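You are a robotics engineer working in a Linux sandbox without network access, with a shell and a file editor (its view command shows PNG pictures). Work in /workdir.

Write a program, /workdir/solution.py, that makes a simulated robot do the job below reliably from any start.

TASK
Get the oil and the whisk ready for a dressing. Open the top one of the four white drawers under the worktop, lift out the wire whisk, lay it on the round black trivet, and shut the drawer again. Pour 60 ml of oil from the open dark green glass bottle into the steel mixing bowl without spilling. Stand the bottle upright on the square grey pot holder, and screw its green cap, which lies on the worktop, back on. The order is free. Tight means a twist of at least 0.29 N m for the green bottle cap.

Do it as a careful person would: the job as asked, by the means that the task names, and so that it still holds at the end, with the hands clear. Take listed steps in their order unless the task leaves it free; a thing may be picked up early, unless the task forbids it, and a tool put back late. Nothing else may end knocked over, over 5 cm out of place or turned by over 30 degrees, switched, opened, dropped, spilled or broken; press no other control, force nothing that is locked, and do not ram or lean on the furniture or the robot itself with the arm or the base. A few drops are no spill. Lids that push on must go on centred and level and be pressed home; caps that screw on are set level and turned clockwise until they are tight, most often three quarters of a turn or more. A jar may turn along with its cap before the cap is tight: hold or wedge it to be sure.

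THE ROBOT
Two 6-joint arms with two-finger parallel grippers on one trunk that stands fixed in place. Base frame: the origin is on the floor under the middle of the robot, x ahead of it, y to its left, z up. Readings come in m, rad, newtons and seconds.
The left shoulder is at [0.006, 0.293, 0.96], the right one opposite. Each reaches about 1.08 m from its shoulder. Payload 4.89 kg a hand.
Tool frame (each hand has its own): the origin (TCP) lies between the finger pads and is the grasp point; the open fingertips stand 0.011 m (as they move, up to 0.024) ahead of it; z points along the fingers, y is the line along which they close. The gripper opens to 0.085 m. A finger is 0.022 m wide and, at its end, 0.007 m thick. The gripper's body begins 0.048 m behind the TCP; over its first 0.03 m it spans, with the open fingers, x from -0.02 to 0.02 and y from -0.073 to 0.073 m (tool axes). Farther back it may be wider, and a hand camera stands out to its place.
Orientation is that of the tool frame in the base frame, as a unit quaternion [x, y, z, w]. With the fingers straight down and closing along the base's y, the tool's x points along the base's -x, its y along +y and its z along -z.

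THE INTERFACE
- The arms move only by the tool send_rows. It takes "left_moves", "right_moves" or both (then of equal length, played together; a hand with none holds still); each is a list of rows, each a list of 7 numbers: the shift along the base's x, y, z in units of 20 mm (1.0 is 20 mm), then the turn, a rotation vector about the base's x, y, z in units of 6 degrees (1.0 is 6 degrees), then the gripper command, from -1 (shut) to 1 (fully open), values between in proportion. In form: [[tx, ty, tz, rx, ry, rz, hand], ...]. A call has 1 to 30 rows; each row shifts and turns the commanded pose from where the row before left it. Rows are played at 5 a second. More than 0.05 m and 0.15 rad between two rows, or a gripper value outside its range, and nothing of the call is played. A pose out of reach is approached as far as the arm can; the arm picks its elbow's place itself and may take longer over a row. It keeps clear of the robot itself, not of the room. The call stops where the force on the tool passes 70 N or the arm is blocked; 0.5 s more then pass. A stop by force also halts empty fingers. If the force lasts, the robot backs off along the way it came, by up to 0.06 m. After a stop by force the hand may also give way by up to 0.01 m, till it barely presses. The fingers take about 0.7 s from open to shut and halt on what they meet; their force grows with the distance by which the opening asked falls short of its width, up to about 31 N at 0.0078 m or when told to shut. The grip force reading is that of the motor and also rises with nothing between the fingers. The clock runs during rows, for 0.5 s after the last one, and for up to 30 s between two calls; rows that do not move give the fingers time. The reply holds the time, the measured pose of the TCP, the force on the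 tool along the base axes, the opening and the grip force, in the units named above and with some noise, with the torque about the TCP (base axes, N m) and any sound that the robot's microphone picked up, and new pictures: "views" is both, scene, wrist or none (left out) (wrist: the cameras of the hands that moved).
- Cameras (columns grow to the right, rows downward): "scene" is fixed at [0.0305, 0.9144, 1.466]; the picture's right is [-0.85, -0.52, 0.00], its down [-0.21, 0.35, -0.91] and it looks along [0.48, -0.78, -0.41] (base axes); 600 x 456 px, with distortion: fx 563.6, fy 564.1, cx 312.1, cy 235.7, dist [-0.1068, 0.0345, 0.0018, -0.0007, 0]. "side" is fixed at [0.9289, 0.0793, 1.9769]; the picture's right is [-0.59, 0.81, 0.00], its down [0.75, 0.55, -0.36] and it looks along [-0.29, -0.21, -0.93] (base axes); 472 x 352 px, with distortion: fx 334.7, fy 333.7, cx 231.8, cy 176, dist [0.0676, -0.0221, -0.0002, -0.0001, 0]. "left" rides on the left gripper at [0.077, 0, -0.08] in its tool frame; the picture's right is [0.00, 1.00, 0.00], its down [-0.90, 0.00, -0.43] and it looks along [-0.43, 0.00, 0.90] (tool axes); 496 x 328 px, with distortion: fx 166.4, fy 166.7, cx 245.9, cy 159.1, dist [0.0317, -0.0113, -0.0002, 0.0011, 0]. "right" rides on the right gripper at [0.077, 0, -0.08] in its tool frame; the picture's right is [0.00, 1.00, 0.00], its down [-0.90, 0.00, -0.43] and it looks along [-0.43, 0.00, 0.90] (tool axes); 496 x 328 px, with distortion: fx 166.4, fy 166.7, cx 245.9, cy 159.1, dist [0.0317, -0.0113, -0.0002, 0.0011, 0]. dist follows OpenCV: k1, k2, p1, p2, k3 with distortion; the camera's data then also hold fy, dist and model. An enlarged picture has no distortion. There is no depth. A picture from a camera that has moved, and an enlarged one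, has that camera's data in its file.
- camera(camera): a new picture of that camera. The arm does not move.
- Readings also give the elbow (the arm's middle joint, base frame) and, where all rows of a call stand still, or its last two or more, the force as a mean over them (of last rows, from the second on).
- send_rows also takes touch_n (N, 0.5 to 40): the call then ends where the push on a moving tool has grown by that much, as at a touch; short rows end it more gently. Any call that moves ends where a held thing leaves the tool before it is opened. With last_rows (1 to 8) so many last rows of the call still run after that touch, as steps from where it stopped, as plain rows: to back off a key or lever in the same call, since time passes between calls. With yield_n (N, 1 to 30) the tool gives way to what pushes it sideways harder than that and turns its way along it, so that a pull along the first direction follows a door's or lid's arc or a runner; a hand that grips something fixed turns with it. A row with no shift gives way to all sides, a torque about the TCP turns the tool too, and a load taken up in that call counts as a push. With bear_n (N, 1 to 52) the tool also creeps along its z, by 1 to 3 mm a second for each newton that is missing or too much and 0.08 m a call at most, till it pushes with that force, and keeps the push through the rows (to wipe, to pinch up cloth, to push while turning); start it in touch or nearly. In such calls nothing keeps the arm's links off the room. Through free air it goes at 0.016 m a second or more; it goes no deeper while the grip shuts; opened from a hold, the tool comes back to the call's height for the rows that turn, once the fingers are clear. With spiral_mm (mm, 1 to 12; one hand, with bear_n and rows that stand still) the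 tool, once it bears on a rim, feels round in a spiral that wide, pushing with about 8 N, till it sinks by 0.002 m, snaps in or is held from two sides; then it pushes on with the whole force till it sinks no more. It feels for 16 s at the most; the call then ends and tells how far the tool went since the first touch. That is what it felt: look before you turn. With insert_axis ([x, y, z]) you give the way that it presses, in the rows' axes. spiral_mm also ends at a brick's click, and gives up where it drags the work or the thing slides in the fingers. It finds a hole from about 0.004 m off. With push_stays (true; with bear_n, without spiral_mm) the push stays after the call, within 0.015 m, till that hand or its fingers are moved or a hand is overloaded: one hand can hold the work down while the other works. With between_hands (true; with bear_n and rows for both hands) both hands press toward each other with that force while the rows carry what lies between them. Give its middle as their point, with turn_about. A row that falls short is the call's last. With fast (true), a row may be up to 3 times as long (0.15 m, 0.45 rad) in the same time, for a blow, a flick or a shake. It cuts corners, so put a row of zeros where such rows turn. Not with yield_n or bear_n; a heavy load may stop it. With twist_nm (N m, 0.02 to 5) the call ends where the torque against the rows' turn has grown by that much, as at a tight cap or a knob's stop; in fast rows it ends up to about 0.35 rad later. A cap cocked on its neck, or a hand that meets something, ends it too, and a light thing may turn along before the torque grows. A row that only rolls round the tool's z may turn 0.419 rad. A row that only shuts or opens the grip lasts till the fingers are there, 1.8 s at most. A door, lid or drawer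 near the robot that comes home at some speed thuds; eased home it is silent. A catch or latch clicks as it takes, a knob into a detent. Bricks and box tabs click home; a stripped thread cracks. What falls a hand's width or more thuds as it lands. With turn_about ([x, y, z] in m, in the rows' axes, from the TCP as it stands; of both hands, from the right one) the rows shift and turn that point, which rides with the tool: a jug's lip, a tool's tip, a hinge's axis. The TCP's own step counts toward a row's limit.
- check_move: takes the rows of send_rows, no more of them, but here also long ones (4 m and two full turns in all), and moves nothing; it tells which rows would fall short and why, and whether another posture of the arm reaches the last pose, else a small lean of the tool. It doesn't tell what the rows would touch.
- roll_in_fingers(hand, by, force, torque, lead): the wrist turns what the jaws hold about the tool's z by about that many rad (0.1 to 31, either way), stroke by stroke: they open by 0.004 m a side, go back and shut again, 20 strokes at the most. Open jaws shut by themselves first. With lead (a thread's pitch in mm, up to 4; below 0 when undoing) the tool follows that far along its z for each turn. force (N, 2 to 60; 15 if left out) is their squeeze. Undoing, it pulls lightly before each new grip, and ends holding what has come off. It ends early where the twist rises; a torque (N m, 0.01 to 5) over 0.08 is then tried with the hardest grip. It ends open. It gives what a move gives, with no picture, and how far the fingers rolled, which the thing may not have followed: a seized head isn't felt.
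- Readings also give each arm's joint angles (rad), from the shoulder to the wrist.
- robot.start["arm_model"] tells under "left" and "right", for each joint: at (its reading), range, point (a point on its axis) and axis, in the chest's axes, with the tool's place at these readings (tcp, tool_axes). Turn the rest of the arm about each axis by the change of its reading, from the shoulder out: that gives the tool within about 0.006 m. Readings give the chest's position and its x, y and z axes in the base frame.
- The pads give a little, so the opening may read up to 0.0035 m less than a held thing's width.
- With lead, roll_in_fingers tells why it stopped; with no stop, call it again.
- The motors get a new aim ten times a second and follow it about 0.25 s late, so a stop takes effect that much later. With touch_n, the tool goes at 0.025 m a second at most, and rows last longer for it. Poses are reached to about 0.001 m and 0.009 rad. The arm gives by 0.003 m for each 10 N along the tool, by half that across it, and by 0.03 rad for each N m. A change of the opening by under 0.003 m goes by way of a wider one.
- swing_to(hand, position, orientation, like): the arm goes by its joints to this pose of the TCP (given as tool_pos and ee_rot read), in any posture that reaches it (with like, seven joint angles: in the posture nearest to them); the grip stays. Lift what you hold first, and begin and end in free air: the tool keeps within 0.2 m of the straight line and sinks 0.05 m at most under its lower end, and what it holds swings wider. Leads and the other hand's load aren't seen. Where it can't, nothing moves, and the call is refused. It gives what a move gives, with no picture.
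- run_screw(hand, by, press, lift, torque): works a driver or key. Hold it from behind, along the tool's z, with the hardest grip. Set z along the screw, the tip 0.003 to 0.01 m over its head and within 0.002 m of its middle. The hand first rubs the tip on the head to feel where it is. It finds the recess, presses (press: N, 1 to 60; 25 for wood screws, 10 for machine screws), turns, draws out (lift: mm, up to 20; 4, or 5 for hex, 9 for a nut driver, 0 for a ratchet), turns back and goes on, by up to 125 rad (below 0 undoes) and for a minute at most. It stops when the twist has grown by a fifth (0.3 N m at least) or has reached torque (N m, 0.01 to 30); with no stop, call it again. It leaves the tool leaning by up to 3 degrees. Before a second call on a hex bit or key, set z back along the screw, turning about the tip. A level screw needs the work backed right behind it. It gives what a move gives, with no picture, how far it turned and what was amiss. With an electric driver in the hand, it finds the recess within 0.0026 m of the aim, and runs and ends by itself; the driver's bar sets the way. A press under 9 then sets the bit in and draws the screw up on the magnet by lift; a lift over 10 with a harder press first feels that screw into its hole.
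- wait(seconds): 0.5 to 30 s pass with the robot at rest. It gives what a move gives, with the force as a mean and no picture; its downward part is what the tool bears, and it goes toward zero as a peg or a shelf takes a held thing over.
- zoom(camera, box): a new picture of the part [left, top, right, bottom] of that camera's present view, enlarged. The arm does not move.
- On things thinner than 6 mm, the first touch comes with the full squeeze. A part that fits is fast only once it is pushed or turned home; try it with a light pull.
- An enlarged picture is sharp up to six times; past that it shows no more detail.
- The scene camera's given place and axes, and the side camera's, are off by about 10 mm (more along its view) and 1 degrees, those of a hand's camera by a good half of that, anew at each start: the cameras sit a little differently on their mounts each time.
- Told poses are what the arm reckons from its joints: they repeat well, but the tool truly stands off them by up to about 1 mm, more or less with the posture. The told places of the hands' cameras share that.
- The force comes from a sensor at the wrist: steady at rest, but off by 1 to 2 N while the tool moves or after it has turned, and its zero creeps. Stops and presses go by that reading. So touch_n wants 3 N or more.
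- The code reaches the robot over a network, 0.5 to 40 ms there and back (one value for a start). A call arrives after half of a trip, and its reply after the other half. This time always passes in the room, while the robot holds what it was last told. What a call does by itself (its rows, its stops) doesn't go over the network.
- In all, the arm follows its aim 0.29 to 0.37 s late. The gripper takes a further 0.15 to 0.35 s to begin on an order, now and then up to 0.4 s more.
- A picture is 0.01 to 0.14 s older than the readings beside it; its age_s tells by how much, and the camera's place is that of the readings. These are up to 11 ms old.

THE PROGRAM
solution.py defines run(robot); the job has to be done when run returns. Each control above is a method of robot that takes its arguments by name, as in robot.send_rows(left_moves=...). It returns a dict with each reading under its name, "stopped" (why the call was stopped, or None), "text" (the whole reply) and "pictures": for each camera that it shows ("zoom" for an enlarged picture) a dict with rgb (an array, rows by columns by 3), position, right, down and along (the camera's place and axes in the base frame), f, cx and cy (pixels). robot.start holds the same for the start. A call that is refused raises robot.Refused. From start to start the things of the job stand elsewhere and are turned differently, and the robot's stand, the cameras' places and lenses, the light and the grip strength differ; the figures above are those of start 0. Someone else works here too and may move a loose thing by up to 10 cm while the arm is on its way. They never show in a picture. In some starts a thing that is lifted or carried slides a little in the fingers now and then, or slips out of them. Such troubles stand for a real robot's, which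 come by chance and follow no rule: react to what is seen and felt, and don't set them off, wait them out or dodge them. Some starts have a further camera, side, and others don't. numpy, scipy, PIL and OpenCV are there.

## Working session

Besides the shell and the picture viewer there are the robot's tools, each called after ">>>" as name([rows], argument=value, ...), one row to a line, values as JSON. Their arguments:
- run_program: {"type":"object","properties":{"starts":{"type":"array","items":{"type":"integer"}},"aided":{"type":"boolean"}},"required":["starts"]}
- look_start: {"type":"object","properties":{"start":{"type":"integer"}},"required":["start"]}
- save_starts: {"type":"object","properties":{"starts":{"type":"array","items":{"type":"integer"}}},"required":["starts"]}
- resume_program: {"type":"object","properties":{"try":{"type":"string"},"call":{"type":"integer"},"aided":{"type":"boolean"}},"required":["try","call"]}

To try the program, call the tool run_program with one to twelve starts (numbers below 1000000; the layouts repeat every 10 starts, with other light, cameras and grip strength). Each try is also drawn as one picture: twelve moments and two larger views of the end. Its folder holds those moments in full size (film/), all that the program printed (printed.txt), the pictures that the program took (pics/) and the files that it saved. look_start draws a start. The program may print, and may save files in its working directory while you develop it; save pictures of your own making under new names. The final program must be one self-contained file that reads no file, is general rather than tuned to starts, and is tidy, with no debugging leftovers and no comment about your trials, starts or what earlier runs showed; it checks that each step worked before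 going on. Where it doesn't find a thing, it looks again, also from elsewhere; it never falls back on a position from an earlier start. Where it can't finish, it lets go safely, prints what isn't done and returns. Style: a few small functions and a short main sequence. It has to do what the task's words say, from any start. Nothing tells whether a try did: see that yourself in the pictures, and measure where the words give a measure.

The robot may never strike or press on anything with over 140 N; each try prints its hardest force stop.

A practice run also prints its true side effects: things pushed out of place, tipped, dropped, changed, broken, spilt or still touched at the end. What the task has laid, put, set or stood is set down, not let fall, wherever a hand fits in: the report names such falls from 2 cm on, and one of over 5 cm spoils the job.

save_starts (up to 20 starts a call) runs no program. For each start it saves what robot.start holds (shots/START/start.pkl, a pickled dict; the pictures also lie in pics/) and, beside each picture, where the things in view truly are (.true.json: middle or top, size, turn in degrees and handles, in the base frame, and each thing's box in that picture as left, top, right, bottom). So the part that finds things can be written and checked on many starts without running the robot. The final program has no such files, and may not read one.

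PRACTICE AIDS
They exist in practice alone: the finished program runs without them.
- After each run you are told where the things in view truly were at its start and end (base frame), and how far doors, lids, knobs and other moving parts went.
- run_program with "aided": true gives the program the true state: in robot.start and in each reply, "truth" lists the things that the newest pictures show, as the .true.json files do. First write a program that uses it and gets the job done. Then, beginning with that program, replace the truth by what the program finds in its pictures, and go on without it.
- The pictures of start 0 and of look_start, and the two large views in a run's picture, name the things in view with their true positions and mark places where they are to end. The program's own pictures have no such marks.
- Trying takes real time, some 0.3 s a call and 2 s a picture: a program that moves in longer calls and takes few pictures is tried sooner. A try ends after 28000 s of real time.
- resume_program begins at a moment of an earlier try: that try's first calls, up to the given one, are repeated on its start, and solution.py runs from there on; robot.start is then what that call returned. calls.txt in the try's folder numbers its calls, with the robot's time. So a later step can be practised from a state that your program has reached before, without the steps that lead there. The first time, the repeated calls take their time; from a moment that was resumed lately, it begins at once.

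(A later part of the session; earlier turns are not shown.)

```bash
cd /workdir/dev; cat kin.py motion.py view.py fit.py
```

```text
from contextlib import suppress
from functools import partial
from itertools import islice, product
from operator import itemgetter

import cv2
import numpy as np
from numpy.linalg import inv, norm
from scipy import ndimage
from scipy.spatial.distance import cdist
from scipy.spatial.transform import Rotation

UP = np.array([0.0, 0.0, 1.0])
SHOULDER = np.array([0.06, -0.42, 0.96])
UPPER, FORE, SIDE, WRIST, TOOL = 0.425, 0.392, 0.134, 0.100, 0.242
Q_MIN = np.array([-2.9, -1.6, 0.2, 0.45, 0.25, -3.0])
Q_MAX = np.array([2.9, 1.9, 2.6, 4.0, 2.47, 3.0])
score_of = itemgetter(0)


def unit(v):
    return np.asarray(v, float) / norm(v, axis=-1, keepdims=True)


def heading(angle):
    return np.array([np.cos(angle), np.sin(angle), 0.0])


def turn(axis, angle):
    return Rotation.from_rotvec(np.asarray(axis, float) * angle).as_matrix()


def pose(position, rotation=np.eye(3)):
    T = np.eye(4)
    T[:3, :3], T[:3, 3] = rotation, position
    return T


def yaw_of(T):
    return np.arctan2(-T[0, 1], T[1, 1])


def tool_pose(position, azimuth, pitch):
    """The fingers point along the azimuth, pitched below the level, and close level; the camera is underneath."""
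    z = heading(azimuth) * np.cos(pitch) - UP * np.sin(pitch)
    y = heading(azimuth + np.pi / 2)
    return pose(position, np.column_stack([np.cross(y, z), y, z]))


def mirrored(hand, T):
    M = np.diag([1.0, -1.0 if hand == "left" else 1.0, 1.0, 1.0])
    return M @ T @ M


def leeway(q):
    """How far postures are from a joint's end and from folding the hand into the upper arm."""
    return np.minimum(np.minimum(q - Q_MIN, Q_MAX - q).min(1), 1.1 - q[:, 2] + q[:, 3])


def ik(hand, poses):
    T = mirrored(hand, np.asarray(poses).reshape(-1, 4, 4))
    x, z = T[:, :3, 0], T[:, :3, 2]
    W = T[:, :3, 3] - TOOL * z - SHOULDER
    with np.errstate(invalid="ignore"):
        q1 = np.arctan2(W[:, 1], W[:, 0]) - np.arcsin(SIDE / np.hypot(W[:, 0], W[:, 1]))
        out = np.column_stack([np.cos(q1), np.sin(q1), 0 * q1])
        q5 = np.arccos(np.sum(z * np.cross(UP, out), 1))
        bend = np.arctan2(-np.sum(z * out, 1), -z[:, 2])
        w = np.cos(bend)[:, None] * out - np.sin(bend)[:, None] * UP
        q6 = np.arctan2(np.sum(x * np.cross(w, z), 1), -np.sum(x * w, 1))
        r, h = np.sum((W - WRIST * w) * out, 1), (W - WRIST * w)[:, 2]
        q3 = np.arccos((r * r + h * h - UPPER ** 2 - FORE ** 2) / (2 * UPPER * FORE))
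        q2 = np.arctan2(r, h) - np.arctan2(FORE * np.sin(q3), UPPER + FORE * np.cos(q3))
    q = np.column_stack([q1, q2, q3, q2 + q3 - bend, q5, q6])
    q[~(leeway(q) >= 0)] = np.nan
    return q


def fk(hand, q):
    """Tool poses, and the points along the arm from the shoulder to the wrist."""
    q1, q2, q3, q4, q5, q6 = np.atleast_2d(q).T[:, :, None]
    out = np.hstack([np.cos(q1), np.sin(q1), 0 * q1])
    side = np.cross(UP, out)
    leaning = lambda a: np.sin(a) * out + np.cos(a) * UP
    elbow = SHOULDER + UPPER * leaning(q2)
    wrist = elbow + FORE * leaning(q2 + q3)
    w = leaning(q2 + q3 - q4 + np.pi / 2)
    z = side * np.cos(q5) - leaning(q2 + q3 - q4) * np.sin(q5)
    x = np.cross(w, z) * np.sin(q6) - w * np.cos(q6)
    knuckle = wrist + SIDE * side + WRIST * w
    T = np.tile(np.eye(4), (len(out), 1, 1))
    T[:, :3] = np.stack([x, np.cross(z, x), z, knuckle + TOOL * z], 2)
    links = np.stack([SHOULDER + 0.14 * side, elbow + 0.14 * side, elbow, wrist, wrist - 0.02 * side, wrist + SIDE * side,
                      wrist + SIDE * side - 0.02 * w, knuckle, knuckle - 0.02 * z, knuckle + 0.14 * z], 1)
    return mirrored(hand, T), links * [1, -1 if hand == "left" else 1, 1]


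class Trouble(Exception):
    """A step cannot be finished."""


class NoWay(Trouble):
    """An arm finds no clear way."""


def moved(T, shift):
    return pose(T[:3, 3] + shift, T[:3, :3])


def turned(T, point, axis, angle):
    R = turn(axis, angle)
    return pose(point + R @ (T[:3, 3] - point), R @ T[:3, :3])


def backed(T, distance):
    return moved(T, -distance * T[:3, 2])


def line(*poses, step=0.01):
    """Poses along straight legs through the given ones."""
    path = [poses[0]]
    for A, B in zip(poses, poses[1:]):
        shift, spin = difference(A, B)
        n = int(max(norm(shift) / step, norm(spin) / (3 * step))) + 1
        path += [pose(A[:3, 3] + k / n * shift, turn(spin, k / n) @ A[:3, :3]) for k in range(1, n + 1)]


def difference(A, B):
    return B[:3, 3] - A[:3, 3], Rotation.from_matrix(B[:3, :3] @ A[:3, :3].T).as_rotvec()


def block(frame, low, high, radius=0.0):
    """An obstacle: a box in a frame, its upright edges rounded off."""
    low, high = np.array(low, float), np.array(high, float)
    return frame @ pose((low + high) / 2), (high - low) / 2 - [radius, radius, 0], radius


def column(foot, radius, height):
    return block(pose(foot), [-radius, -radius, 0], [radius, radius, height], radius)


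def distance_to(obstacle, points):
    frame, half, radius = obstacle
    d = np.abs((points - frame[:3, 3]) @ frame[:3, :3]) - half
    level = norm(np.maximum(d[..., :2], 0), axis=-1) + np.minimum(d[..., :2].max(-1), 0) - radius
    return np.hypot(np.maximum(level, 0), np.maximum(d[..., 2], 0)) + np.minimum(np.maximum(level, d[..., 2]), 0)


OPEN = 0.085
NO_LOAD = np.zeros((0, 4))
CAMERA = np.array([0.077, 0.0, -0.08])
LINKS = [(0, 0, 1, 0.07), (0, 1, 8, 0.06), (1, 2, 3, 0.062), (2, 3, 9, 0.045), (4, 5, 4, 0.048), (6, 7, 3, 0.048), (8, 9, 5, 0.045)]


def hand_balls(opening):
    """Balls (x, y, z, radius) that cover the camera, the palm and the fingers."""
    half, ahead = opening / 2, 0.013 * (1 - (opening / OPEN) ** 2)
    finger = [(0.036 + 0.35 * half, -0.065, 0.024), (0.016 + 0.9 * half, ahead - 0.036, 0.018), (half + 0.005, ahead - 0.014, 0.011), (half + 0.003, ahead + 0.002, 0.009)]
    return np.array([[0.085, 0, -0.092, 0.026], [0, 0, -0.08, 0.034]] + [[0, side * y, z, r] for side in (-1, 1) for y, z, r in finger])


def paced(path, speed):
    """Poses along a path, one for each row, that gather speed and lose it gently."""
    steps = np.array([np.concatenate(difference(A, B)) for A, B in zip(path, path[1:])])
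    along = np.concatenate([[0], np.cumsum(np.maximum(norm(steps[:, :3], axis=1), norm(steps[:, 3:], axis=1) / 3) + 1e-9)])
    count = int(along[-1] / (0.2 * speed)) + 2
    pace = np.minimum(np.minimum(np.arange(1, count + 1), np.arange(count, 0, -1)), 2)
    stops = [path[0]]
    for s in np.interp(np.cumsum(pace) / pace.sum() * along[-1], along, np.arange(len(path))):
        k = min(int(s), len(steps) - 1)
        stops.append(pose(path[k][:3, 3] + (s - k) * steps[k, :3], turn(steps[k, 3:], s - k) @ path[k][:3, :3]))
    return stops


def joint_path(hand, start, end, rng, spread):
    """Tool poses from one posture to another, by a random detour that is the same on the way back."""
    detour = spread ** 0.5 * (rng.normal(size=6) + 0.5 * rng.normal(size=(2, 6))) * [0.6, 0.5, 0.5, 0.5, 0.3, 0]
    vias = np.linspace(start, end, 4)[1:3] + (detour if start[0] < end[0] else detour[::-1])
    corners = np.vstack([start, np.clip(vias, Q_MIN + 0.01, Q_MAX - 0.01), end])
    return fk(hand, np.vstack([np.linspace(a, b, int(np.abs(b - a).max() / 0.04) + 2) for a, b in zip(corners, corners[1:])]))[0]


def upright_path(hand, start, goal, rng, spread):
    """Tool poses round the shoulder to the goal, by a random detour, turning about the vertical only."""
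    base = mirrored(hand, pose(SHOULDER))[:3, 3]
    a, b = (np.array([np.hypot(x, y), np.arctan2(y, x), z]) for x, y, z in (start[:3, 3] - base, goal[:3, 3] - base))
    spin = Rotation.from_matrix(turn(UP, a[1] - b[1]) @ goal[:3, :3] @ start[:3, :3].T).as_rotvec()
    if abs(spin[2]) > 0.25 and rng.random() < spread:
        spin -= 2 * np.pi * unit(spin)
    bulge = spread ** 0.5 * np.array([0.2 * rng.normal(), 0.2 * rng.normal(), 0.3 * rng.random()])
    stops = ((s, *(a + s * (b - a) + np.sin(np.pi * s) * bulge)) for s in np.linspace(0, 1, 40))
    return np.array([pose(base + r * heading(angle) + z * UP, turn(UP, angle - a[1]) @ turn(spin, s) @ start[:3, :3]) for s, r, angle, z in stops])


MOUNT = pose(CAMERA, turn([0, -1, 0], np.radians(25.5)) @ turn(UP, np.pi / 2))


class View:
    """A hand camera's picture with its model; the offset leads from the camera's told pose to its true one."""

    def __init__(self, picture, offset=np.eye(4)):
        self.rgb = np.array(picture["rgb"], np.float32)
        axes = Rotation.from_matrix(np.column_stack([picture[k] for k in ("right", "down", "along")])).as_matrix()
        self.frame = pose(picture["position"], axes) @ offset
        self.focal = np.array([picture["f"], picture.get("fy", picture["f"])])
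        self.middle = np.array([picture["cx"], picture["cy"]]) - 0.5
        self.dist = np.array(picture.get("dist", np.zeros(5)), float)

    @property
    def eye(self):
        return self.frame[:3, 3]

    @property
    def light(self):
        return np.log(self.rgb.mean(2) + 10)

    def pixels(self, points):
        local = (np.asarray(points) - self.eye) @ self.frame[:3, :3]
        x, y = np.moveaxis(local[..., :2] / np.maximum(local[..., 2:], 1e-3), -1, 0)
        k1, k2, p1, p2, k3 = self.dist
        r2 = np.minimum(x * x + y * y, 3.5)
        gain = 1 + r2 * (k1 + r2 * (k2 + r2 * k3)) + np.clip(2 * (p1 * y + p2 * x), -0.1, 0.1)
        return np.stack([x * gain + p2 * r2, y * gain + p1 * r2], -1) * self.focal + self.middle

    def shows(self, points):
        return np.isfinite(self.sample(points, self.rgb[..., 0]))

    def blank(self, centres, radii, depth):
        """Take these balls, as far as they are nearer than the depth, out of the picture."""
        rows, columns = np.mgrid[1.5:self.rgb.shape[0]:4, 1.5:self.rgb.shape[1]:4]
        hidden = behind(self.eye, self.eye + depth * self.rays(np.dstack([columns, rows])), centres, radii)
        self.rgb[cv2.resize(np.uint8(hidden.reshape(rows.shape)), self.rgb.shape[1::-1]) > 0] = np.nan

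    def rays(self, pixels):
        flat = ((np.asarray(pixels, float) - self.middle) / self.focal).reshape(-1, 1, 2)
        flat = cv2.undistortPoints(flat, np.eye(3), self.dist)[:, 0]
        return unit(np.column_stack([flat, np.ones(len(flat))])) @ self.frame[:3, :3].T

    def sample(self, points, image=None):
        """The picture's values at points in the room; NaN outside it."""
        at = self.pixels(points)
        image = self.rgb if image is None else image
        planes = [ndimage.map_coordinates(p, [at[..., 1], at[..., 0]], order=1, cval=np.nan) for p in np.moveaxis(np.atleast_3d(image), 2, 0)]
        return np.stack(planes, -1) if image.ndim == 3 else planes[0]


def grid(origin, first, second, step):
    """Points on a plane: each of the two directions comes as (vector, from, to)."""
    a, b = (np.arange(low, high + 1e-9, step)[:, None] * np.asarray(vector, float) for vector, low, high in (first, second))
    return np.asarray(origin) + a[:, None] + b[None]


def blur(image, sigma):
    return cv2.GaussianBlur(np.asarray(image, np.float32), (0, 0), sigma)


def placed(T, points):
    return np.asarray(points) @ T[:3, :3].T + T[:3, 3]


def behind(eye, points, centres, radii):
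    """Which of the points the balls hide from the eye."""
    along = np.clip(unit(points - eye) @ (centres - eye).T, 0, norm(points - eye, axis=1)[:, None])
    return np.any(np.sum((centres - eye) ** 2, 1) - along ** 2 < radii ** 2, 1)


def outline(view, parts):
    """Points along the silhouette of convex parts, as weights of their corners, with its normals in the picture.

    A part of two corners is a single edge, with the outside on its left.
    """
    flat = view.pixels(np.vstack(parts))
    ends = np.cumsum([len(part) for part in parts])
    weights, normals, owners, hulls = [], [], [], []
    for k, end in enumerate(ends):
        first = end - len(parts[k])
        hull = first + cv2.convexHull(flat[first:end].astype(np.float32), returnPoints=False)[:, 0]
        a, b = (hull, np.roll(hull, -1)) if end - first > 2 else np.array([[first], [first + 1]])
        along = np.concatenate([[0], np.cumsum(norm(flat[b] - flat[a], axis=1))])
        count = int(np.clip(along[-1] / 2, 4, 300))
        share, side = np.modf(np.interp((np.arange(count) + 0.3) / count * along[-1], along, np.arange(len(along))))
        side, out = side.astype(int), unit((flat[b] - flat[a] + 1e-9) @ [[0, -1], [1, 0]])
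        weights.append((1 - share)[:, None] * np.eye(ends[-1])[a[side]] + share[:, None] * np.eye(ends[-1])[b[side]])
        normals.append(out[side])
        owners += [k] * count
        hulls.append((out, np.sum(out * flat[a], 1)))
    weights, normals = np.vstack(weights), np.vstack(normals)
    free = np.ones(len(weights), bool)
    for k, (out, offsets) in enumerate(hulls):
        if len(out) > 2:
            free &= (np.array(owners) == k) | ((weights @ flat @ out.T - offsets).max(1) > 1)
    return weights[free], normals[free]


def edges_across(view, pixels, normals, reach):
    """How far along each normal the clearest edge lies, and how clear it is."""
    steps = np.arange(-reach - 2, reach + 2.1, 0.25)
    at = (pixels[:, None] + steps[:, None] * normals[:, None]).astype(np.float32)
    profiles = cv2.remap(view.rgb, at, None, cv2.INTER_LINEAR, borderValue=[np.nan] * 3)
    inside = np.isfinite(profiles).all((1, 2))
    profiles = np.nan_to_num(profiles) * inside[:, None, None]
    slopes = ndimage.gaussian_filter(profiles / np.sqrt(profiles.mean(1, keepdims=True) + 10), (1.2, 3, 0), order=(0, 1, 0), mode="nearest")
    slopes = 4 * norm(slopes, axis=2)
    peaks = (slopes >= np.roll(slopes, 1, 1)) & (slopes >= np.roll(slopes, -1, 1)) & (np.abs(steps) <= reach)
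    best = (slopes * peaks * np.exp(-0.5 * (steps / (reach + 2)) ** 2)).argmax(1)
    before, peak, after = (slopes[np.arange(len(best)), best + k] * (best > 0) for k in (-1, 0, 1))
    return steps[best] + 0.125 * (after - before) / (2 * peak - before - after + 1e-9), np.clip(peak / 0.6 - 0.3, 0, 1)


def traced(view, shape, values, doubt):
    """The visible silhouette: its pixels, its normals and how the pixels shift with each value."""
    parts = shape(values)
    weights, normals = outline(view, parts)
    seen = view.shows(weights @ np.vstack(parts))
    pixels, *others = (view.pixels(weights[seen] @ np.vstack(shape(values + 0.01 * step))) for step in [0, *np.diag(doubt)])
    return pixels, normals[seen], 100 * np.stack(others - pixels, -1)


def search(views, marks, shape, values, doubt):
    """The values, within about twice the doubt, for which the marks fall off most across the silhouette, and by how much."""
    rng = np.random.default_rng(0)
    for spread in (2, 0.7, 0.2):
        tries, falls = rng.uniform(-spread, spread, (1200, len(values))), [np.zeros((1200, 1))]
        for view, mark in zip(views, marks):
            pixels, normals, shifts = traced(view, shape, np.array(values), doubt)
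            if len(pixels):
                width = 1 + 0.05 * spread * norm(shifts) / len(pixels) ** 0.5
                slopes = np.dstack(np.gradient(blur(np.nan_to_num(mark), width))[::-1])
                slopes = cv2.remap(slopes, (pixels + np.moveaxis(shifts @ tries.T, 2, 0)).astype(np.float32), None, cv2.INTER_LINEAR)
                falls.append(np.tanh(-5 * width * np.einsum("tni,ni->tn", slopes, normals)))
        scores = np.hstack(falls).mean(1)
        values = values + doubt * tries[scores.argmax()]
    return values, scores.max()


def fit(views, shape, start, doubt):
    """The values for which the shape's silhouette lies on the pictures' edges, and the share of it that does."""
    start, doubt = np.array(start, float), np.array(doubt, float)
    values = start
    for reach in (3, 3, 2, 2):
        traces = [traced(view, shape, values, doubt) for view in views]
        slopes = np.vstack([np.einsum("ni,nij->nj", normals, shifts) for _, normals, shifts in traces])
        if len(slopes) < 12:
            return values, 0.0
        offsets, clarity = np.hstack([edges_across(view, *trace[:2], reach) for view, trace in zip(views, traces) if len(trace[0])])
        step = np.zeros(len(values))
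        for scale in (reach / 2, reach / 4, reach / 4):
            trust = clarity / (scale + (offsets - slopes @ step) ** 2 / scale) ** 2
            step = np.linalg.solve(slopes.T * trust @ slopes + np.eye(len(step)), slopes.T @ (trust * offsets) - (values - start) / doubt)
        values = values + doubt * step
    return values, np.mean(clarity * (np.abs(offsets - slopes @ step) < 1.2))


def find_circles(view, near, circles, reach):
    """The centre, within reach of the given one, that lays the points of level circles on the picture's edges, and how well."""
    image, across = blur(np.sqrt(view.rgb), 1), norm(near - view.eye) / view.focal[0] * 1.5 * unit(circles * [1, 1, 0])
    for reach, step in ((reach, 0.0005), (np.minimum(reach, 0.0012), 0.00015)):
        centres = near + np.array(list(product(*(np.arange(-r, r + 1e-9, step) for r in reach))))
        inner, outer = (view.sample(centres[:, None] + circles + side * across, image) for side in (-1, 1))
        scores = np.nan_to_num(np.tanh(norm(outer - inner, axis=2))).mean(1)
        near = centres[scores.argmax()]
    return near, scores.max()
```

```bash
cd /workdir/dev; cat mount.py counter.py things.py arm.py
```

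```text
GRIPPER_EDGES = np.reshape([[10.1, 43.53, 8.23, 10.32, 48.54, 8.03], [-5, 43, 10.83, 5, 43, 10.83],
                            [-11.29, 42.98, -24, -11.43, 43.05, 3], [6.99, 56.28, -12.02, 6.94, 56.35, -22.02],
                            [7.13, 61.5, -31.9, 7.11, 65.52, -33.33], [11.95, 73.93, -45.15, 11.82, 72.4, -58.38],
                            [10.08, 10.31, -49.1, 10.06, 14.81, -49.1]], (-1, 2, 3)) / 1000


def find_mount(whole, halves):
    """Where the camera truly sits on the hand, from the outline of the open gripper, and how well that fits."""
    mount = lambda x: MOUNT @ pose(x[:3], turn(x[3:], 1))

    def gripper(x):
        seems = whole.frame @ inv(mount(x))
        return [placed(seems, edge[::side] * [1, side, 1]) for side in (-1, 1) for edge in GRIPPER_EDGES]

    shifted = lambda shift: gripper([*shift, 0, 0, 0])
    shift, _ = max((search([whole], [-whole.light], shifted, [0, 0, z], [0.007, 0.007, 0.003]) for z in np.linspace(-0.016, 0.016, 5)), key=itemgetter(1))
    x, _ = search(halves, [-half.light for half in halves], gripper, [*shift, 0, 0, 0], [0.0004] * 3 + [0.005] * 3)
    x, share = fit(halves, gripper, x, [0.004] * 3 + [0.02] * 3)
    return mount(x), share


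WORKTOP, HANDLE = 0.87, 0.762


def standing(x, y, yaw=0.0, z=WORKTOP):
    return pose([x, y, z], turn(UP, yaw))


def ring(radius, z, square=0.0, count=32):
    """A level circle, or a square of that half side more with the circle for its corners."""
    angles = (np.arange(count) + 0.5) * 2 * np.pi / count
    around = np.column_stack([np.cos(angles), np.sin(angles), 0 * angles])
    return radius * around + square * np.sign(around) + z * UP


def worktop_grid(F):
    return placed(F, grid(WORKTOP * UP, ([1, 0, 0], 0.02, 0.7), ([0, 1, 0], -0.25, 1.0), 0.01))


def front_shape(x):
    """The worktop's edge and the joint beside the drawers."""
    faces = [product([0.0135], [-0.25, 0.7], [0.834, 0.8675]), product([0.03], [0.244, 0.251], [0.3, 0.8])]
    return [placed(standing(*x, z=0), list(face)) for face in faces]


def find_front(view):
    """The frame of the cupboards' front, under the middle of the drawers' handles, and how clearly it shows."""
    light = view.light
    depths, lengths, azimuths = np.arange(0.25, 1.1, 0.006), np.arange(-1.2, 1.2, 0.01), np.radians(np.arange(-90, 91, 1.5))
    scores = []
    for azimuth in azimuths:
        edge = depths[:, None, None] * heading(azimuth) + lengths[::3, None] * heading(azimuth + np.pi / 2) + 0.83 * UP
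        under, below, over = (view.sample(edge + z * UP, light) for z in (-0.025, -0.14, 0.02))
        scores.append(np.nansum(np.clip(np.minimum(under, below) - over, -0.1, 0.8), 1) * (depths > view.eye @ heading(azimuth) + 0.1))
    i, j = np.unravel_index(np.argmax(scores), np.shape(scores))
    feet = (depths[j] - 0.012) * heading(azimuths[i]) + lengths[:, None] * heading(azimuths[i] + np.pi / 2)
    strips = np.array([view.sample(feet[:, None] + (HANDLE - 0.135 * k + np.linspace(-0.04, 0.04, 21))[:, None] * UP, light) for k in range(4)])
    barred = np.nan_to_num(np.clip(strips.std(2), 0, 0.1), nan=0.03).mean(0)
    foot = feet[np.convolve(barred, np.repeat([-1, 1, 1, -1], 10)[1:], "same").argmax()]
    return np.array([*foot[:2], azimuths[i]]), np.max(scores) * 0.03 / 0.8


def tints(view, F):
    """Lightness, redness and blueness, each against those of the bare blue worktop, whose sheen changes smoothly across the picture."""
    logs = np.log(blur(view.rgb, 0.7) + 8) @ np.array([[1, 1, 1], [3, -3, 0], [0, -3, 3]]).T / 3
    y, x = np.indices(logs.shape[:2]) / len(logs) - 0.6
    terms = np.dstack([x ** 0, x, y, x * x, x * y, y * y])
    samples = view.sample(worktop_grid(F)[:40], np.dstack([logs, terms]))
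    values, A = np.hsplit(samples[np.isfinite(samples[..., 0])], [3])
    if len(values) < 50:
        return logs * np.nan
    bare = np.median(values[values[:, 2] >= np.median(values[:, 2])], 0)
    for _ in range(4):
        trust = np.exp(-0.5 * np.sum(((values - bare) / [0.25, 0.06, 0.1]) ** 2, 1)) + 1e-9
        sheen = np.linalg.solve(A.T * trust @ A + 3e-4 * trust.sum() * np.diag([0, 1, 1, 1, 1, 1]), A.T * trust @ values)
        bare = A @ sheen
    return logs - np.clip(terms @ sheen, *np.percentile(bare[trust >= trust.max() / 2], [3, 97], axis=0))


def solid(*rings):
    return np.vstack([ring(*r) for r in rings])


def disc(width):
    return cv2.getStructuringElement(cv2.MORPH_ELLIPSE, [int(width / 2) * 2 + 1] * 2)


class Thing:
    """A kind of thing on the worktop: its convex parts, its tint, how far off its edge that tint is sure, and the turn that leaves it the same."""

    def __init__(self, name, parts, tint, spread, margin, symmetry=1):
        self.name, self.parts, self.tint, self.spread, self.margin = name, parts, tint, spread, margin
        self.corners, self.symmetry = np.vstack(parts), np.radians(symmetry)

    def columns(self, place):
        return [column(place[:3, 3], norm(part[:, :2], axis=1).max(), part[:, 2].max()) for part in self.parts]

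    def marks(self, view, F, feet):
        """How much each pixel has the thing's tint, with gaps a finger wide filled in."""
        marks = np.exp(-0.5 * np.sum(((tints(view, F) - self.tint) / self.spread) ** 2, 2))
        return cv2.morphologyEx(np.nan_to_num(marks), cv2.MORPH_CLOSE, disc(0.018 * view.focal[0] / norm(feet.mean((0, 1)) - view.eye))) + 0 * marks

    def likeness(self, views, marks, feet):
        """For a grid of places, by how much the marks would fall off across its silhouette."""
        falls = []
        for view, mark in zip(views, marks):
            weights, normals = outline(view, [feet.mean((0, 1)) + part for part in self.parts])
            some = np.linspace(0, len(weights) - 1, 60).astype(int)
            edge, out = feet[..., None, :] + weights[some] @ self.corners, self.margin * normals[some] @ view.frame[:3, :2].T
            falls.append(view.sample(edge - out, mark) - view.sample(edge + out, mark))
        falls = np.concatenate(falls, 2)
        return np.nansum(falls, 2) / np.maximum(np.isfinite(falls).sum(2), 0.7 * falls.shape[2])

    def guesses(self, views, F):
        """The three likeliest places on the whole worktop."""
        feet = worktop_grid(F)
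        scores = self.likeness(views, [self.marks(view, F, feet) for view in views], feet)
        peaks = (scores == ndimage.maximum_filter(scores, 17)) & (scores > max(0.1, 0.45 * scores.max()))
        return [pose(foot) for foot in feet[peaks][np.argsort(-scores[peaks])[:3]]]

    def find(self, views, F, feet):
        """How well it shows near one of a grid of places, and its pose there."""
        marks = [self.marks(view, F, feet) for view in views]
        scores = self.likeness(views, marks, feet) * np.all(placed(inv(F), feet)[..., :2] > [0.02, -0.25], 2)
        x, y, z = feet.reshape(-1, 3)[scores.argmax()]
        shape = lambda values: [placed(standing(*values, z), part) for part in self.parts]
        starts = [search(views, marks, shape, [x, y, yaw], [0.01, 0.01, 0.07]) for yaw in np.arange(0, self.symmetry, 0.27)]
        fits = [fit(views, shape, start, [0.004, 0.004, 0.1]) for start, _ in sorted(starts, key=lambda start: -start[1])[:3]]
        values, share = max(fits, key=itemgetter(1))
        log(self.name, len(views), round(scores.max(), 2), round(share, 2), values, round(max(s[1] for s in starts), 2))
        return scores.max() * share, standing(*values, z)


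BOTTLE_HEIGHT, HOLDER_HEIGHT, TRIVET_HEIGHT = 0.293, 0.0105, 0.018
BODY = solid((0.015, 0.002, 0.0192), (0.015, 0.2007, 0.0192), (0.0254, 0.2085, 0.0072), (0.0157, 0.229))
BOTTLE = Thing("bottle", [BODY, solid((0.0138, 0.229), (0.0135, 0.2918))], (-0.72, -0.04, -0.4), (0.35, 0.1, 0.17), 0.009, 90)
CAP = Thing("cap", [solid((0.0163, 0), (0.0163, 0.0217))], (0, -0.22, -0.4), (0.5, 0.12, 0.18), 0.007)
ON_SIDE = pose([-0.011, 0, 0.0165], turn([0, 1, 0], np.pi / 2))
LYING_CAP = Thing("cap", [placed(ON_SIDE, CAP.corners)], CAP.tint, CAP.spread, CAP.margin, 180)
BOWL = Thing("bowl", [solid((0.11, 0.1035), (0.11, 0.105))], (0.6, 0.07, -0.28), (0.4, 0.08, 0.12), 0.01)
HOLDER = Thing("pot holder", [ring(0.031, 0.01, (0.048, 0.0405, 0))], (0.8, 0.05, -0.23), (0.25, 0.06, 0.11), 0.018, 180)
TRIVET = Thing("trivet", [solid((0.0896, 0.012), (0.0896, 0.018))], (-0.3, 0.05, -0.13), (0.22, 0.04, 0.09), 0.012)

FINE = 0.002
WHISK_PROFILE = np.array([[-0.135, 0.01], [-0.02, 0.01], [-0.018, 0.006], [0.06, 0.023], [0.098, 0.028], [0.125, 0.022], [0.143, 0.008]])


def whisk_axis(x):
    """Points along the whisk as it lies on a level; its own x runs from its middle towards the wires."""
    return np.multiply.outer(x, [1, 0, 0.07]) + 0.0195 * UP


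def whisk_marks(view, F, floor):
    """How much each point of a floor looks like the whisk: light on the worktop, dark and finely lined in the white drawer."""
    points = floor + 0.02 * UP
    light = view.sample(points, blur(view.light, 0.6))
    seen = np.isfinite(light)
    if floor[0, 0, 2] >= WORKTOP:
        marks = np.clip(view.sample(points, cv2.dilate(tints(view, F) @ [4, 0, -2], disc(3))) - 0.7, 0, 1)
    else:
        light = light[tuple(ndimage.distance_transform_edt(~seen, return_distances=False, return_indices=True))]
        lined = view.sample(points, blur(np.abs(blur(view.light, 0.7) - blur(view.light, 1.6)), 0.8))
        marks = np.clip([cv2.morphologyEx(light, cv2.MORPH_BLACKHAT, disc(17)) / 0.15 - 0.3, (lined - 2 * np.nanmedian(lined)) / 0.02], 0, 1).mean(0)
    marks = cv2.morphologyEx(cv2.morphologyEx(np.nan_to_num(marks), cv2.MORPH_CLOSE, disc(8)), cv2.MORPH_OPEN, disc(8))
    return seen * (marks - 0.3)


def find_whisk(view, F, floor):
    """How well the whisk shows on a floor, given as a fine grid, and its pose."""
    marks, offsets, found = whisk_marks(view, F, floor), grid(np.zeros(3), (F[:3, 0], -0.17, 0.17), (F[:3, 1], -0.17, 0.17), FINE), []
    for yaw in np.radians(range(0, 360, 2)):
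        inside = np.abs(offsets @ heading(yaw + np.pi / 2)) < np.interp(offsets @ heading(yaw), *WHISK_PROFILE.T, left=-1, right=-1)
        around = cv2.dilate(np.uint8(inside), disc(16)) - inside
        scores = cv2.filter2D(marks, -1, inside / inside.sum() - around / around.sum(), borderType=cv2.BORDER_CONSTANT)
        found.append((scores.max(), pose(floor.reshape(-1, 3)[scores.argmax()], turn(UP, yaw))))
    log("whisk", *max(found, key=score_of)[:1], max(found, key=score_of)[1][:3, 3], np.degrees(yaw_of(max(found, key=score_of)[1])))
    return max(found, key=score_of)


class Arm:
    def __init__(self, cell, hand):
        self.cell, self.hand, self.mount = cell, hand, MOUNT
        self.opening, self.way_out = OPEN, []
        self.held, self.load, self.origin = None, NO_LOAD, []
        self.told_mount = inv(self.pose) @ View(cell.robot.start["pictures"][hand]).frame

    def read(self, name):
        return np.array(self.cell.state[f"{self.hand}_{name}"])

    @property
    def joints(self):
        return np.delete(self.read("joint angles"), 2)

    @property
    def pose(self):
        return pose(self.read("tool_pos"), fk(self.hand, self.joints)[0][0, :3, :3])

    @property
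    def other(self):
        return next(arm for arm in self.cell.arms if arm is not self)

    def balls(self, q, load=None, opening=None):
        """Centres, for each posture, and radii of balls that cover the arm, the hand and its load."""
        T, links = fk(self.hand, q)
        tool = np.vstack([hand_balls(max(self.opening, self.read("width")) if opening is None else opening), self.load if load is None else load])
        centres = [np.linspace(links[:, a], links[:, b], n, axis=1) for a, b, n, _ in LINKS]
        centres.append(T[:, None, :3, 3] + np.einsum("nij,kj->nki", T[:, :3, :3], tool[:, :3]))
        return np.concatenate(centres, 1), np.concatenate([[r] * n for _, _, n, r in LINKS] + [tool[:, 3]])

    def swept(self, poses=None, **shape):
        """The same balls in one list, for the arm as it stands or for all of these poses."""
        centres, radii = self.balls(self.joints if poses is None else ik(self.hand, poses), **shape)
        return centres.reshape(-1, 3), np.tile(radii, len(centres))

    def clearances(self, q, ignore=(), extra=(), other=None, **shape):
        """For each posture the gap to the room and to the other arm, as it stands or as the given balls."""
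        centres, radii = self.balls(q, **shape)
        theirs, sizes = other or self.other.swept()
        gaps = [distance_to(o, centres) for name, blocks in dict(self.cell.obstacles, extra=extra).items() if name not in ignore for o in blocks]
        gaps.append((cdist(centres.reshape(-1, 3), theirs) - sizes - 0.01).min(1).reshape(len(centres), -1))
        return np.min(gaps - radii, (0, 2))

    def eases(self, poses, **options):
        """How comfortably the arm takes each pose, in metres to spare; below zero where it can't."""
        q = ik(self.hand, poses)
        return np.nan_to_num(np.minimum(self.clearances(q, **options), 0.005 + 0.1 * leeway(q)), nan=-1.0)

    def ease(self, poses, **options):
        """The same for passing through them all."""
        q = ik(self.hand, poses)
        return self.eases(poses, **options).min() if np.abs(np.diff(q, axis=0, prepend=q[:1])).max() < 1.2 else -1.0

    def row(self, shift=(0, 0, 0), spin=(0, 0, 0)):
        return [*(np.array(shift) / 0.02).tolist(), *(np.degrees(spin) / 6).tolist(), float(2 * self.opening / OPEN - 1)]

    def play(self, rows, **options):
        """Send the rows; tell whether the touch or twist that was asked for ended them."""
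        for k in range(0, len(rows), 30):
            reply = self.cell.call("send_rows", **{self.hand + "_moves": rows[k:k + 30]}, **options)
            felt = "asked" in (reply["stopped"] or "")
            if self.held and self.read("width") < 0.003:
                lost, self.held, self.load, self.origin, self.way_out = self.held, None, NO_LOAD, [], []
                raise Trouble(f"the {lost} slipped out of the {self.hand} hand")
            if reply["stopped"] and not felt or "out of reach" in reply["text"]:
                raise Trouble(f"the {self.hand} arm fell short: {reply['stopped'] or 'out of reach'}")
            if felt:
                return True
        return False

    def follow(self, path, speed, **options):
        stops = paced(path, speed)
        return self.play([self.row(*difference(A, B)) for A, B in zip(stops, stops[1:])], **options)

    def move(self, *poses, speed=0.1, **options):
        return self.follow(line(self.pose, *poses), speed, **options)

    def grip(self, opening):
        self.opening = opening
        self.play([self.row()])
        return float(self.read("width"))

    def route(self, goal, upright=False):
        """A path of poses to the goal that keeps off the room and the other arm, or None."""
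        start, end = self.joints, ik(self.hand, goal)[0]
        if np.isnan(end).any():
            return None
        first, last = self.clearances(np.array([start, end])) - 0.002
        rng = np.random.default_rng(0)
        for spread in np.linspace(0, 1, 400) if last > -0.01 else ():
            path = upright_path(self.hand, self.pose, goal, rng, spread) if upright else joint_path(self.hand, start, end, rng, spread)
            q = ik(self.hand, path[1:])
            if np.abs(np.diff(q, axis=0, prepend=[start])).max() < 0.5:
                needed = np.minimum(first + 0.03 * np.abs(q - start).max(1), last + 0.03 * np.abs(q - end).max(1))
                if np.all(self.clearances(q) >= np.minimum(needed, 0.04 - 0.025 * spread)):
                    return [self.pose, *path[1:]]
        return None

    def go(self, *goals, upright=False):
        """Go to the first of the poses to which there is a clear way."""
        for goal in goals[:6]:
            path = self.route(goal, upright)
            if path is not None:
                return self.follow(path, 0.12 if self.held else 0.24)
        raise NoWay(f"the {self.hand} arm finds no clear way")

    def lookouts(self):
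        """Poses, up and back, from which the camera overlooks the worktop."""
        at = mirrored(self.hand, pose([0.42, -0.3, 1.36]))[:3, 3]
        x, y, z = placed(self.cell.front, [0.2, 0.22, WORKTOP]) - at
        poses = [tool_pose(at, share * np.arctan2(y, x), np.arctan2(-z, np.hypot(x, y)) + 0.6 - 0.5 * share) for share in (1, 0.8, 0.5, 0)]
        return [T for T in poses if np.isfinite(ik(self.hand, T)).all()]

    @property
    def resting(self):
        return self.swept(self.lookouts()[0], load=NO_LOAD)

    def park(self):
        self.go(*self.lookouts())
        if self.opening < OPEN:
            self.grip(OPEN)

    def viewpoints(self, points, distances, elevations, azimuths=range(-180, 180, 10), other=None, screens=None):
        """Poses, the best first, from which the points show past the other arm; the first distances and elevations are preferred."""
        target, goals, costs, screens = np.mean(points, 0), [], [], screens or self.other.swept()
        for (i, distance), (j, elevation), azimuth in product(enumerate(distances), enumerate(np.radians(elevations)), np.radians(azimuths)):
            T, sight = tool_pose([0, 0, 0], azimuth, elevation + 0.14), tool_pose([0, 0, 0], azimuth, elevation)[:3, 2]
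            hidden = behind(target - distance * sight, points, *screens).mean()
            for roll in np.radians([0, -40, 40, -80, 80]):
                goals.append(turned(moved(T, target - distance * sight - T[:3, :3] @ CAMERA), target, sight, roll))
                costs.append(0.6 * (i + j) + 10 * hidden if hidden < 0.35 else np.nan)
        q = ik(self.hand, goals)
        costs = costs + norm((q - self.joints) * [1, 1, 0.7, 0.5, 0.5, 0.4], axis=1)
        order = np.argsort(costs)[:np.isfinite(costs).sum()]
        return list(islice((goals[k] for k in order if self.clearances(q[k], other=other) > 0.03), 6))

    def picture(self, box=None):
        reply = self.cell.call("camera", camera=self.hand) if box is None else self.cell.call("zoom", camera=self.hand, box=[int(b) for b in box])
        return View(reply["pictures"][self.hand if box is None else "zoom"], inv(self.told_mount) @ self.mount)

    def lens(self):
        """The camera's model as it stands now, without a new picture."""
        view = View(self.cell.robot.start["pictures"][self.hand])
        view.frame = self.pose @ self.mount
        return view

    def screens(self):
        """Centres and radii of balls round what stands in the camera's way."""
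        own, (centres, radii) = np.vstack([hand_balls(self.read("width"))[1:], self.load]), self.other.swept()
        return np.vstack([placed(self.pose, own[:, :3]), centres]), np.concatenate([own[:, 3], radii])

    def sees(self, points):
        lens = self.lens()
        return np.mean(lens.shows(points) & ~behind(lens.eye, points, *self.screens())) > 0.4

    def look(self, points, blanked=True):
        """A picture enlarged on the points, with the arms blanked out."""
        lens = self.lens()
        size = np.array(lens.rgb.shape[1::-1])
        pixels = np.clip(lens.pixels(points).reshape(-1, 2), 0, size)
        half = size * max(np.max(np.ptp(pixels, axis=0) / size) / 2, 1 / 12)
        middle = np.clip((pixels.max(0) + pixels.min(0)) / 2, half, size - half)
        view = self.picture([*middle - half, *middle + half] if half[0] < 0.45 * size[0] else None)
        if blanked:
            view.blank(*self.screens(), norm(points - view.eye, axis=-1).mean())
        return view

    def seize(self, name, way_in, widths, lift=(), load=NO_LOAD):
        """Feel the way in, shut the fingers on a thing, check its width and lift it."""
        self.way_out, self.spread = [inv(way_in[-1]) @ T for T in way_in[-2::-1]], self.opening
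        if self.move(*way_in, speed=0.025, touch_n=10) or not widths[0] < self.grip(0) < widths[1]:
            raise Trouble(f"the {self.hand} hand missed the {name}")
        self.held, self.load = name, load
        self.vacated = self.cell.obstacles.pop(name, [])
        if len(lift):
            self.origin = [way_in[-1], *lift]
            self.move(*lift, speed=0.07)

    def set_down(self, goal):
        """Lower what is held towards the goal, and past it if need be, till it is borne."""
        if not self.move(goal, moved(goal, -0.05 * UP), speed=0.014, touch_n=5):
            raise Trouble(f"nothing bears the {self.held}")

    def let_go(self):
        """Open the fingers and draw back the way they came in."""
        if self.held:
            self.cell.obstacles.setdefault(self.held, self.vacated)
        way_out, self.held, self.load, self.origin, self.way_out = self.way_out, None, NO_LOAD, [], []
        if way_out:
            self.grip(self.spread)
            self.move(*[self.pose @ T for T in way_out])

    def put_back(self):
        """Return what is carried to where it was taken."""
        if self.origin:
            self.go(self.origin[-1], upright=True)
            self.move(*self.origin[:0:-1], speed=0.07)
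            self.set_down(self.origin[0])
        self.let_go()
        self.park()
```

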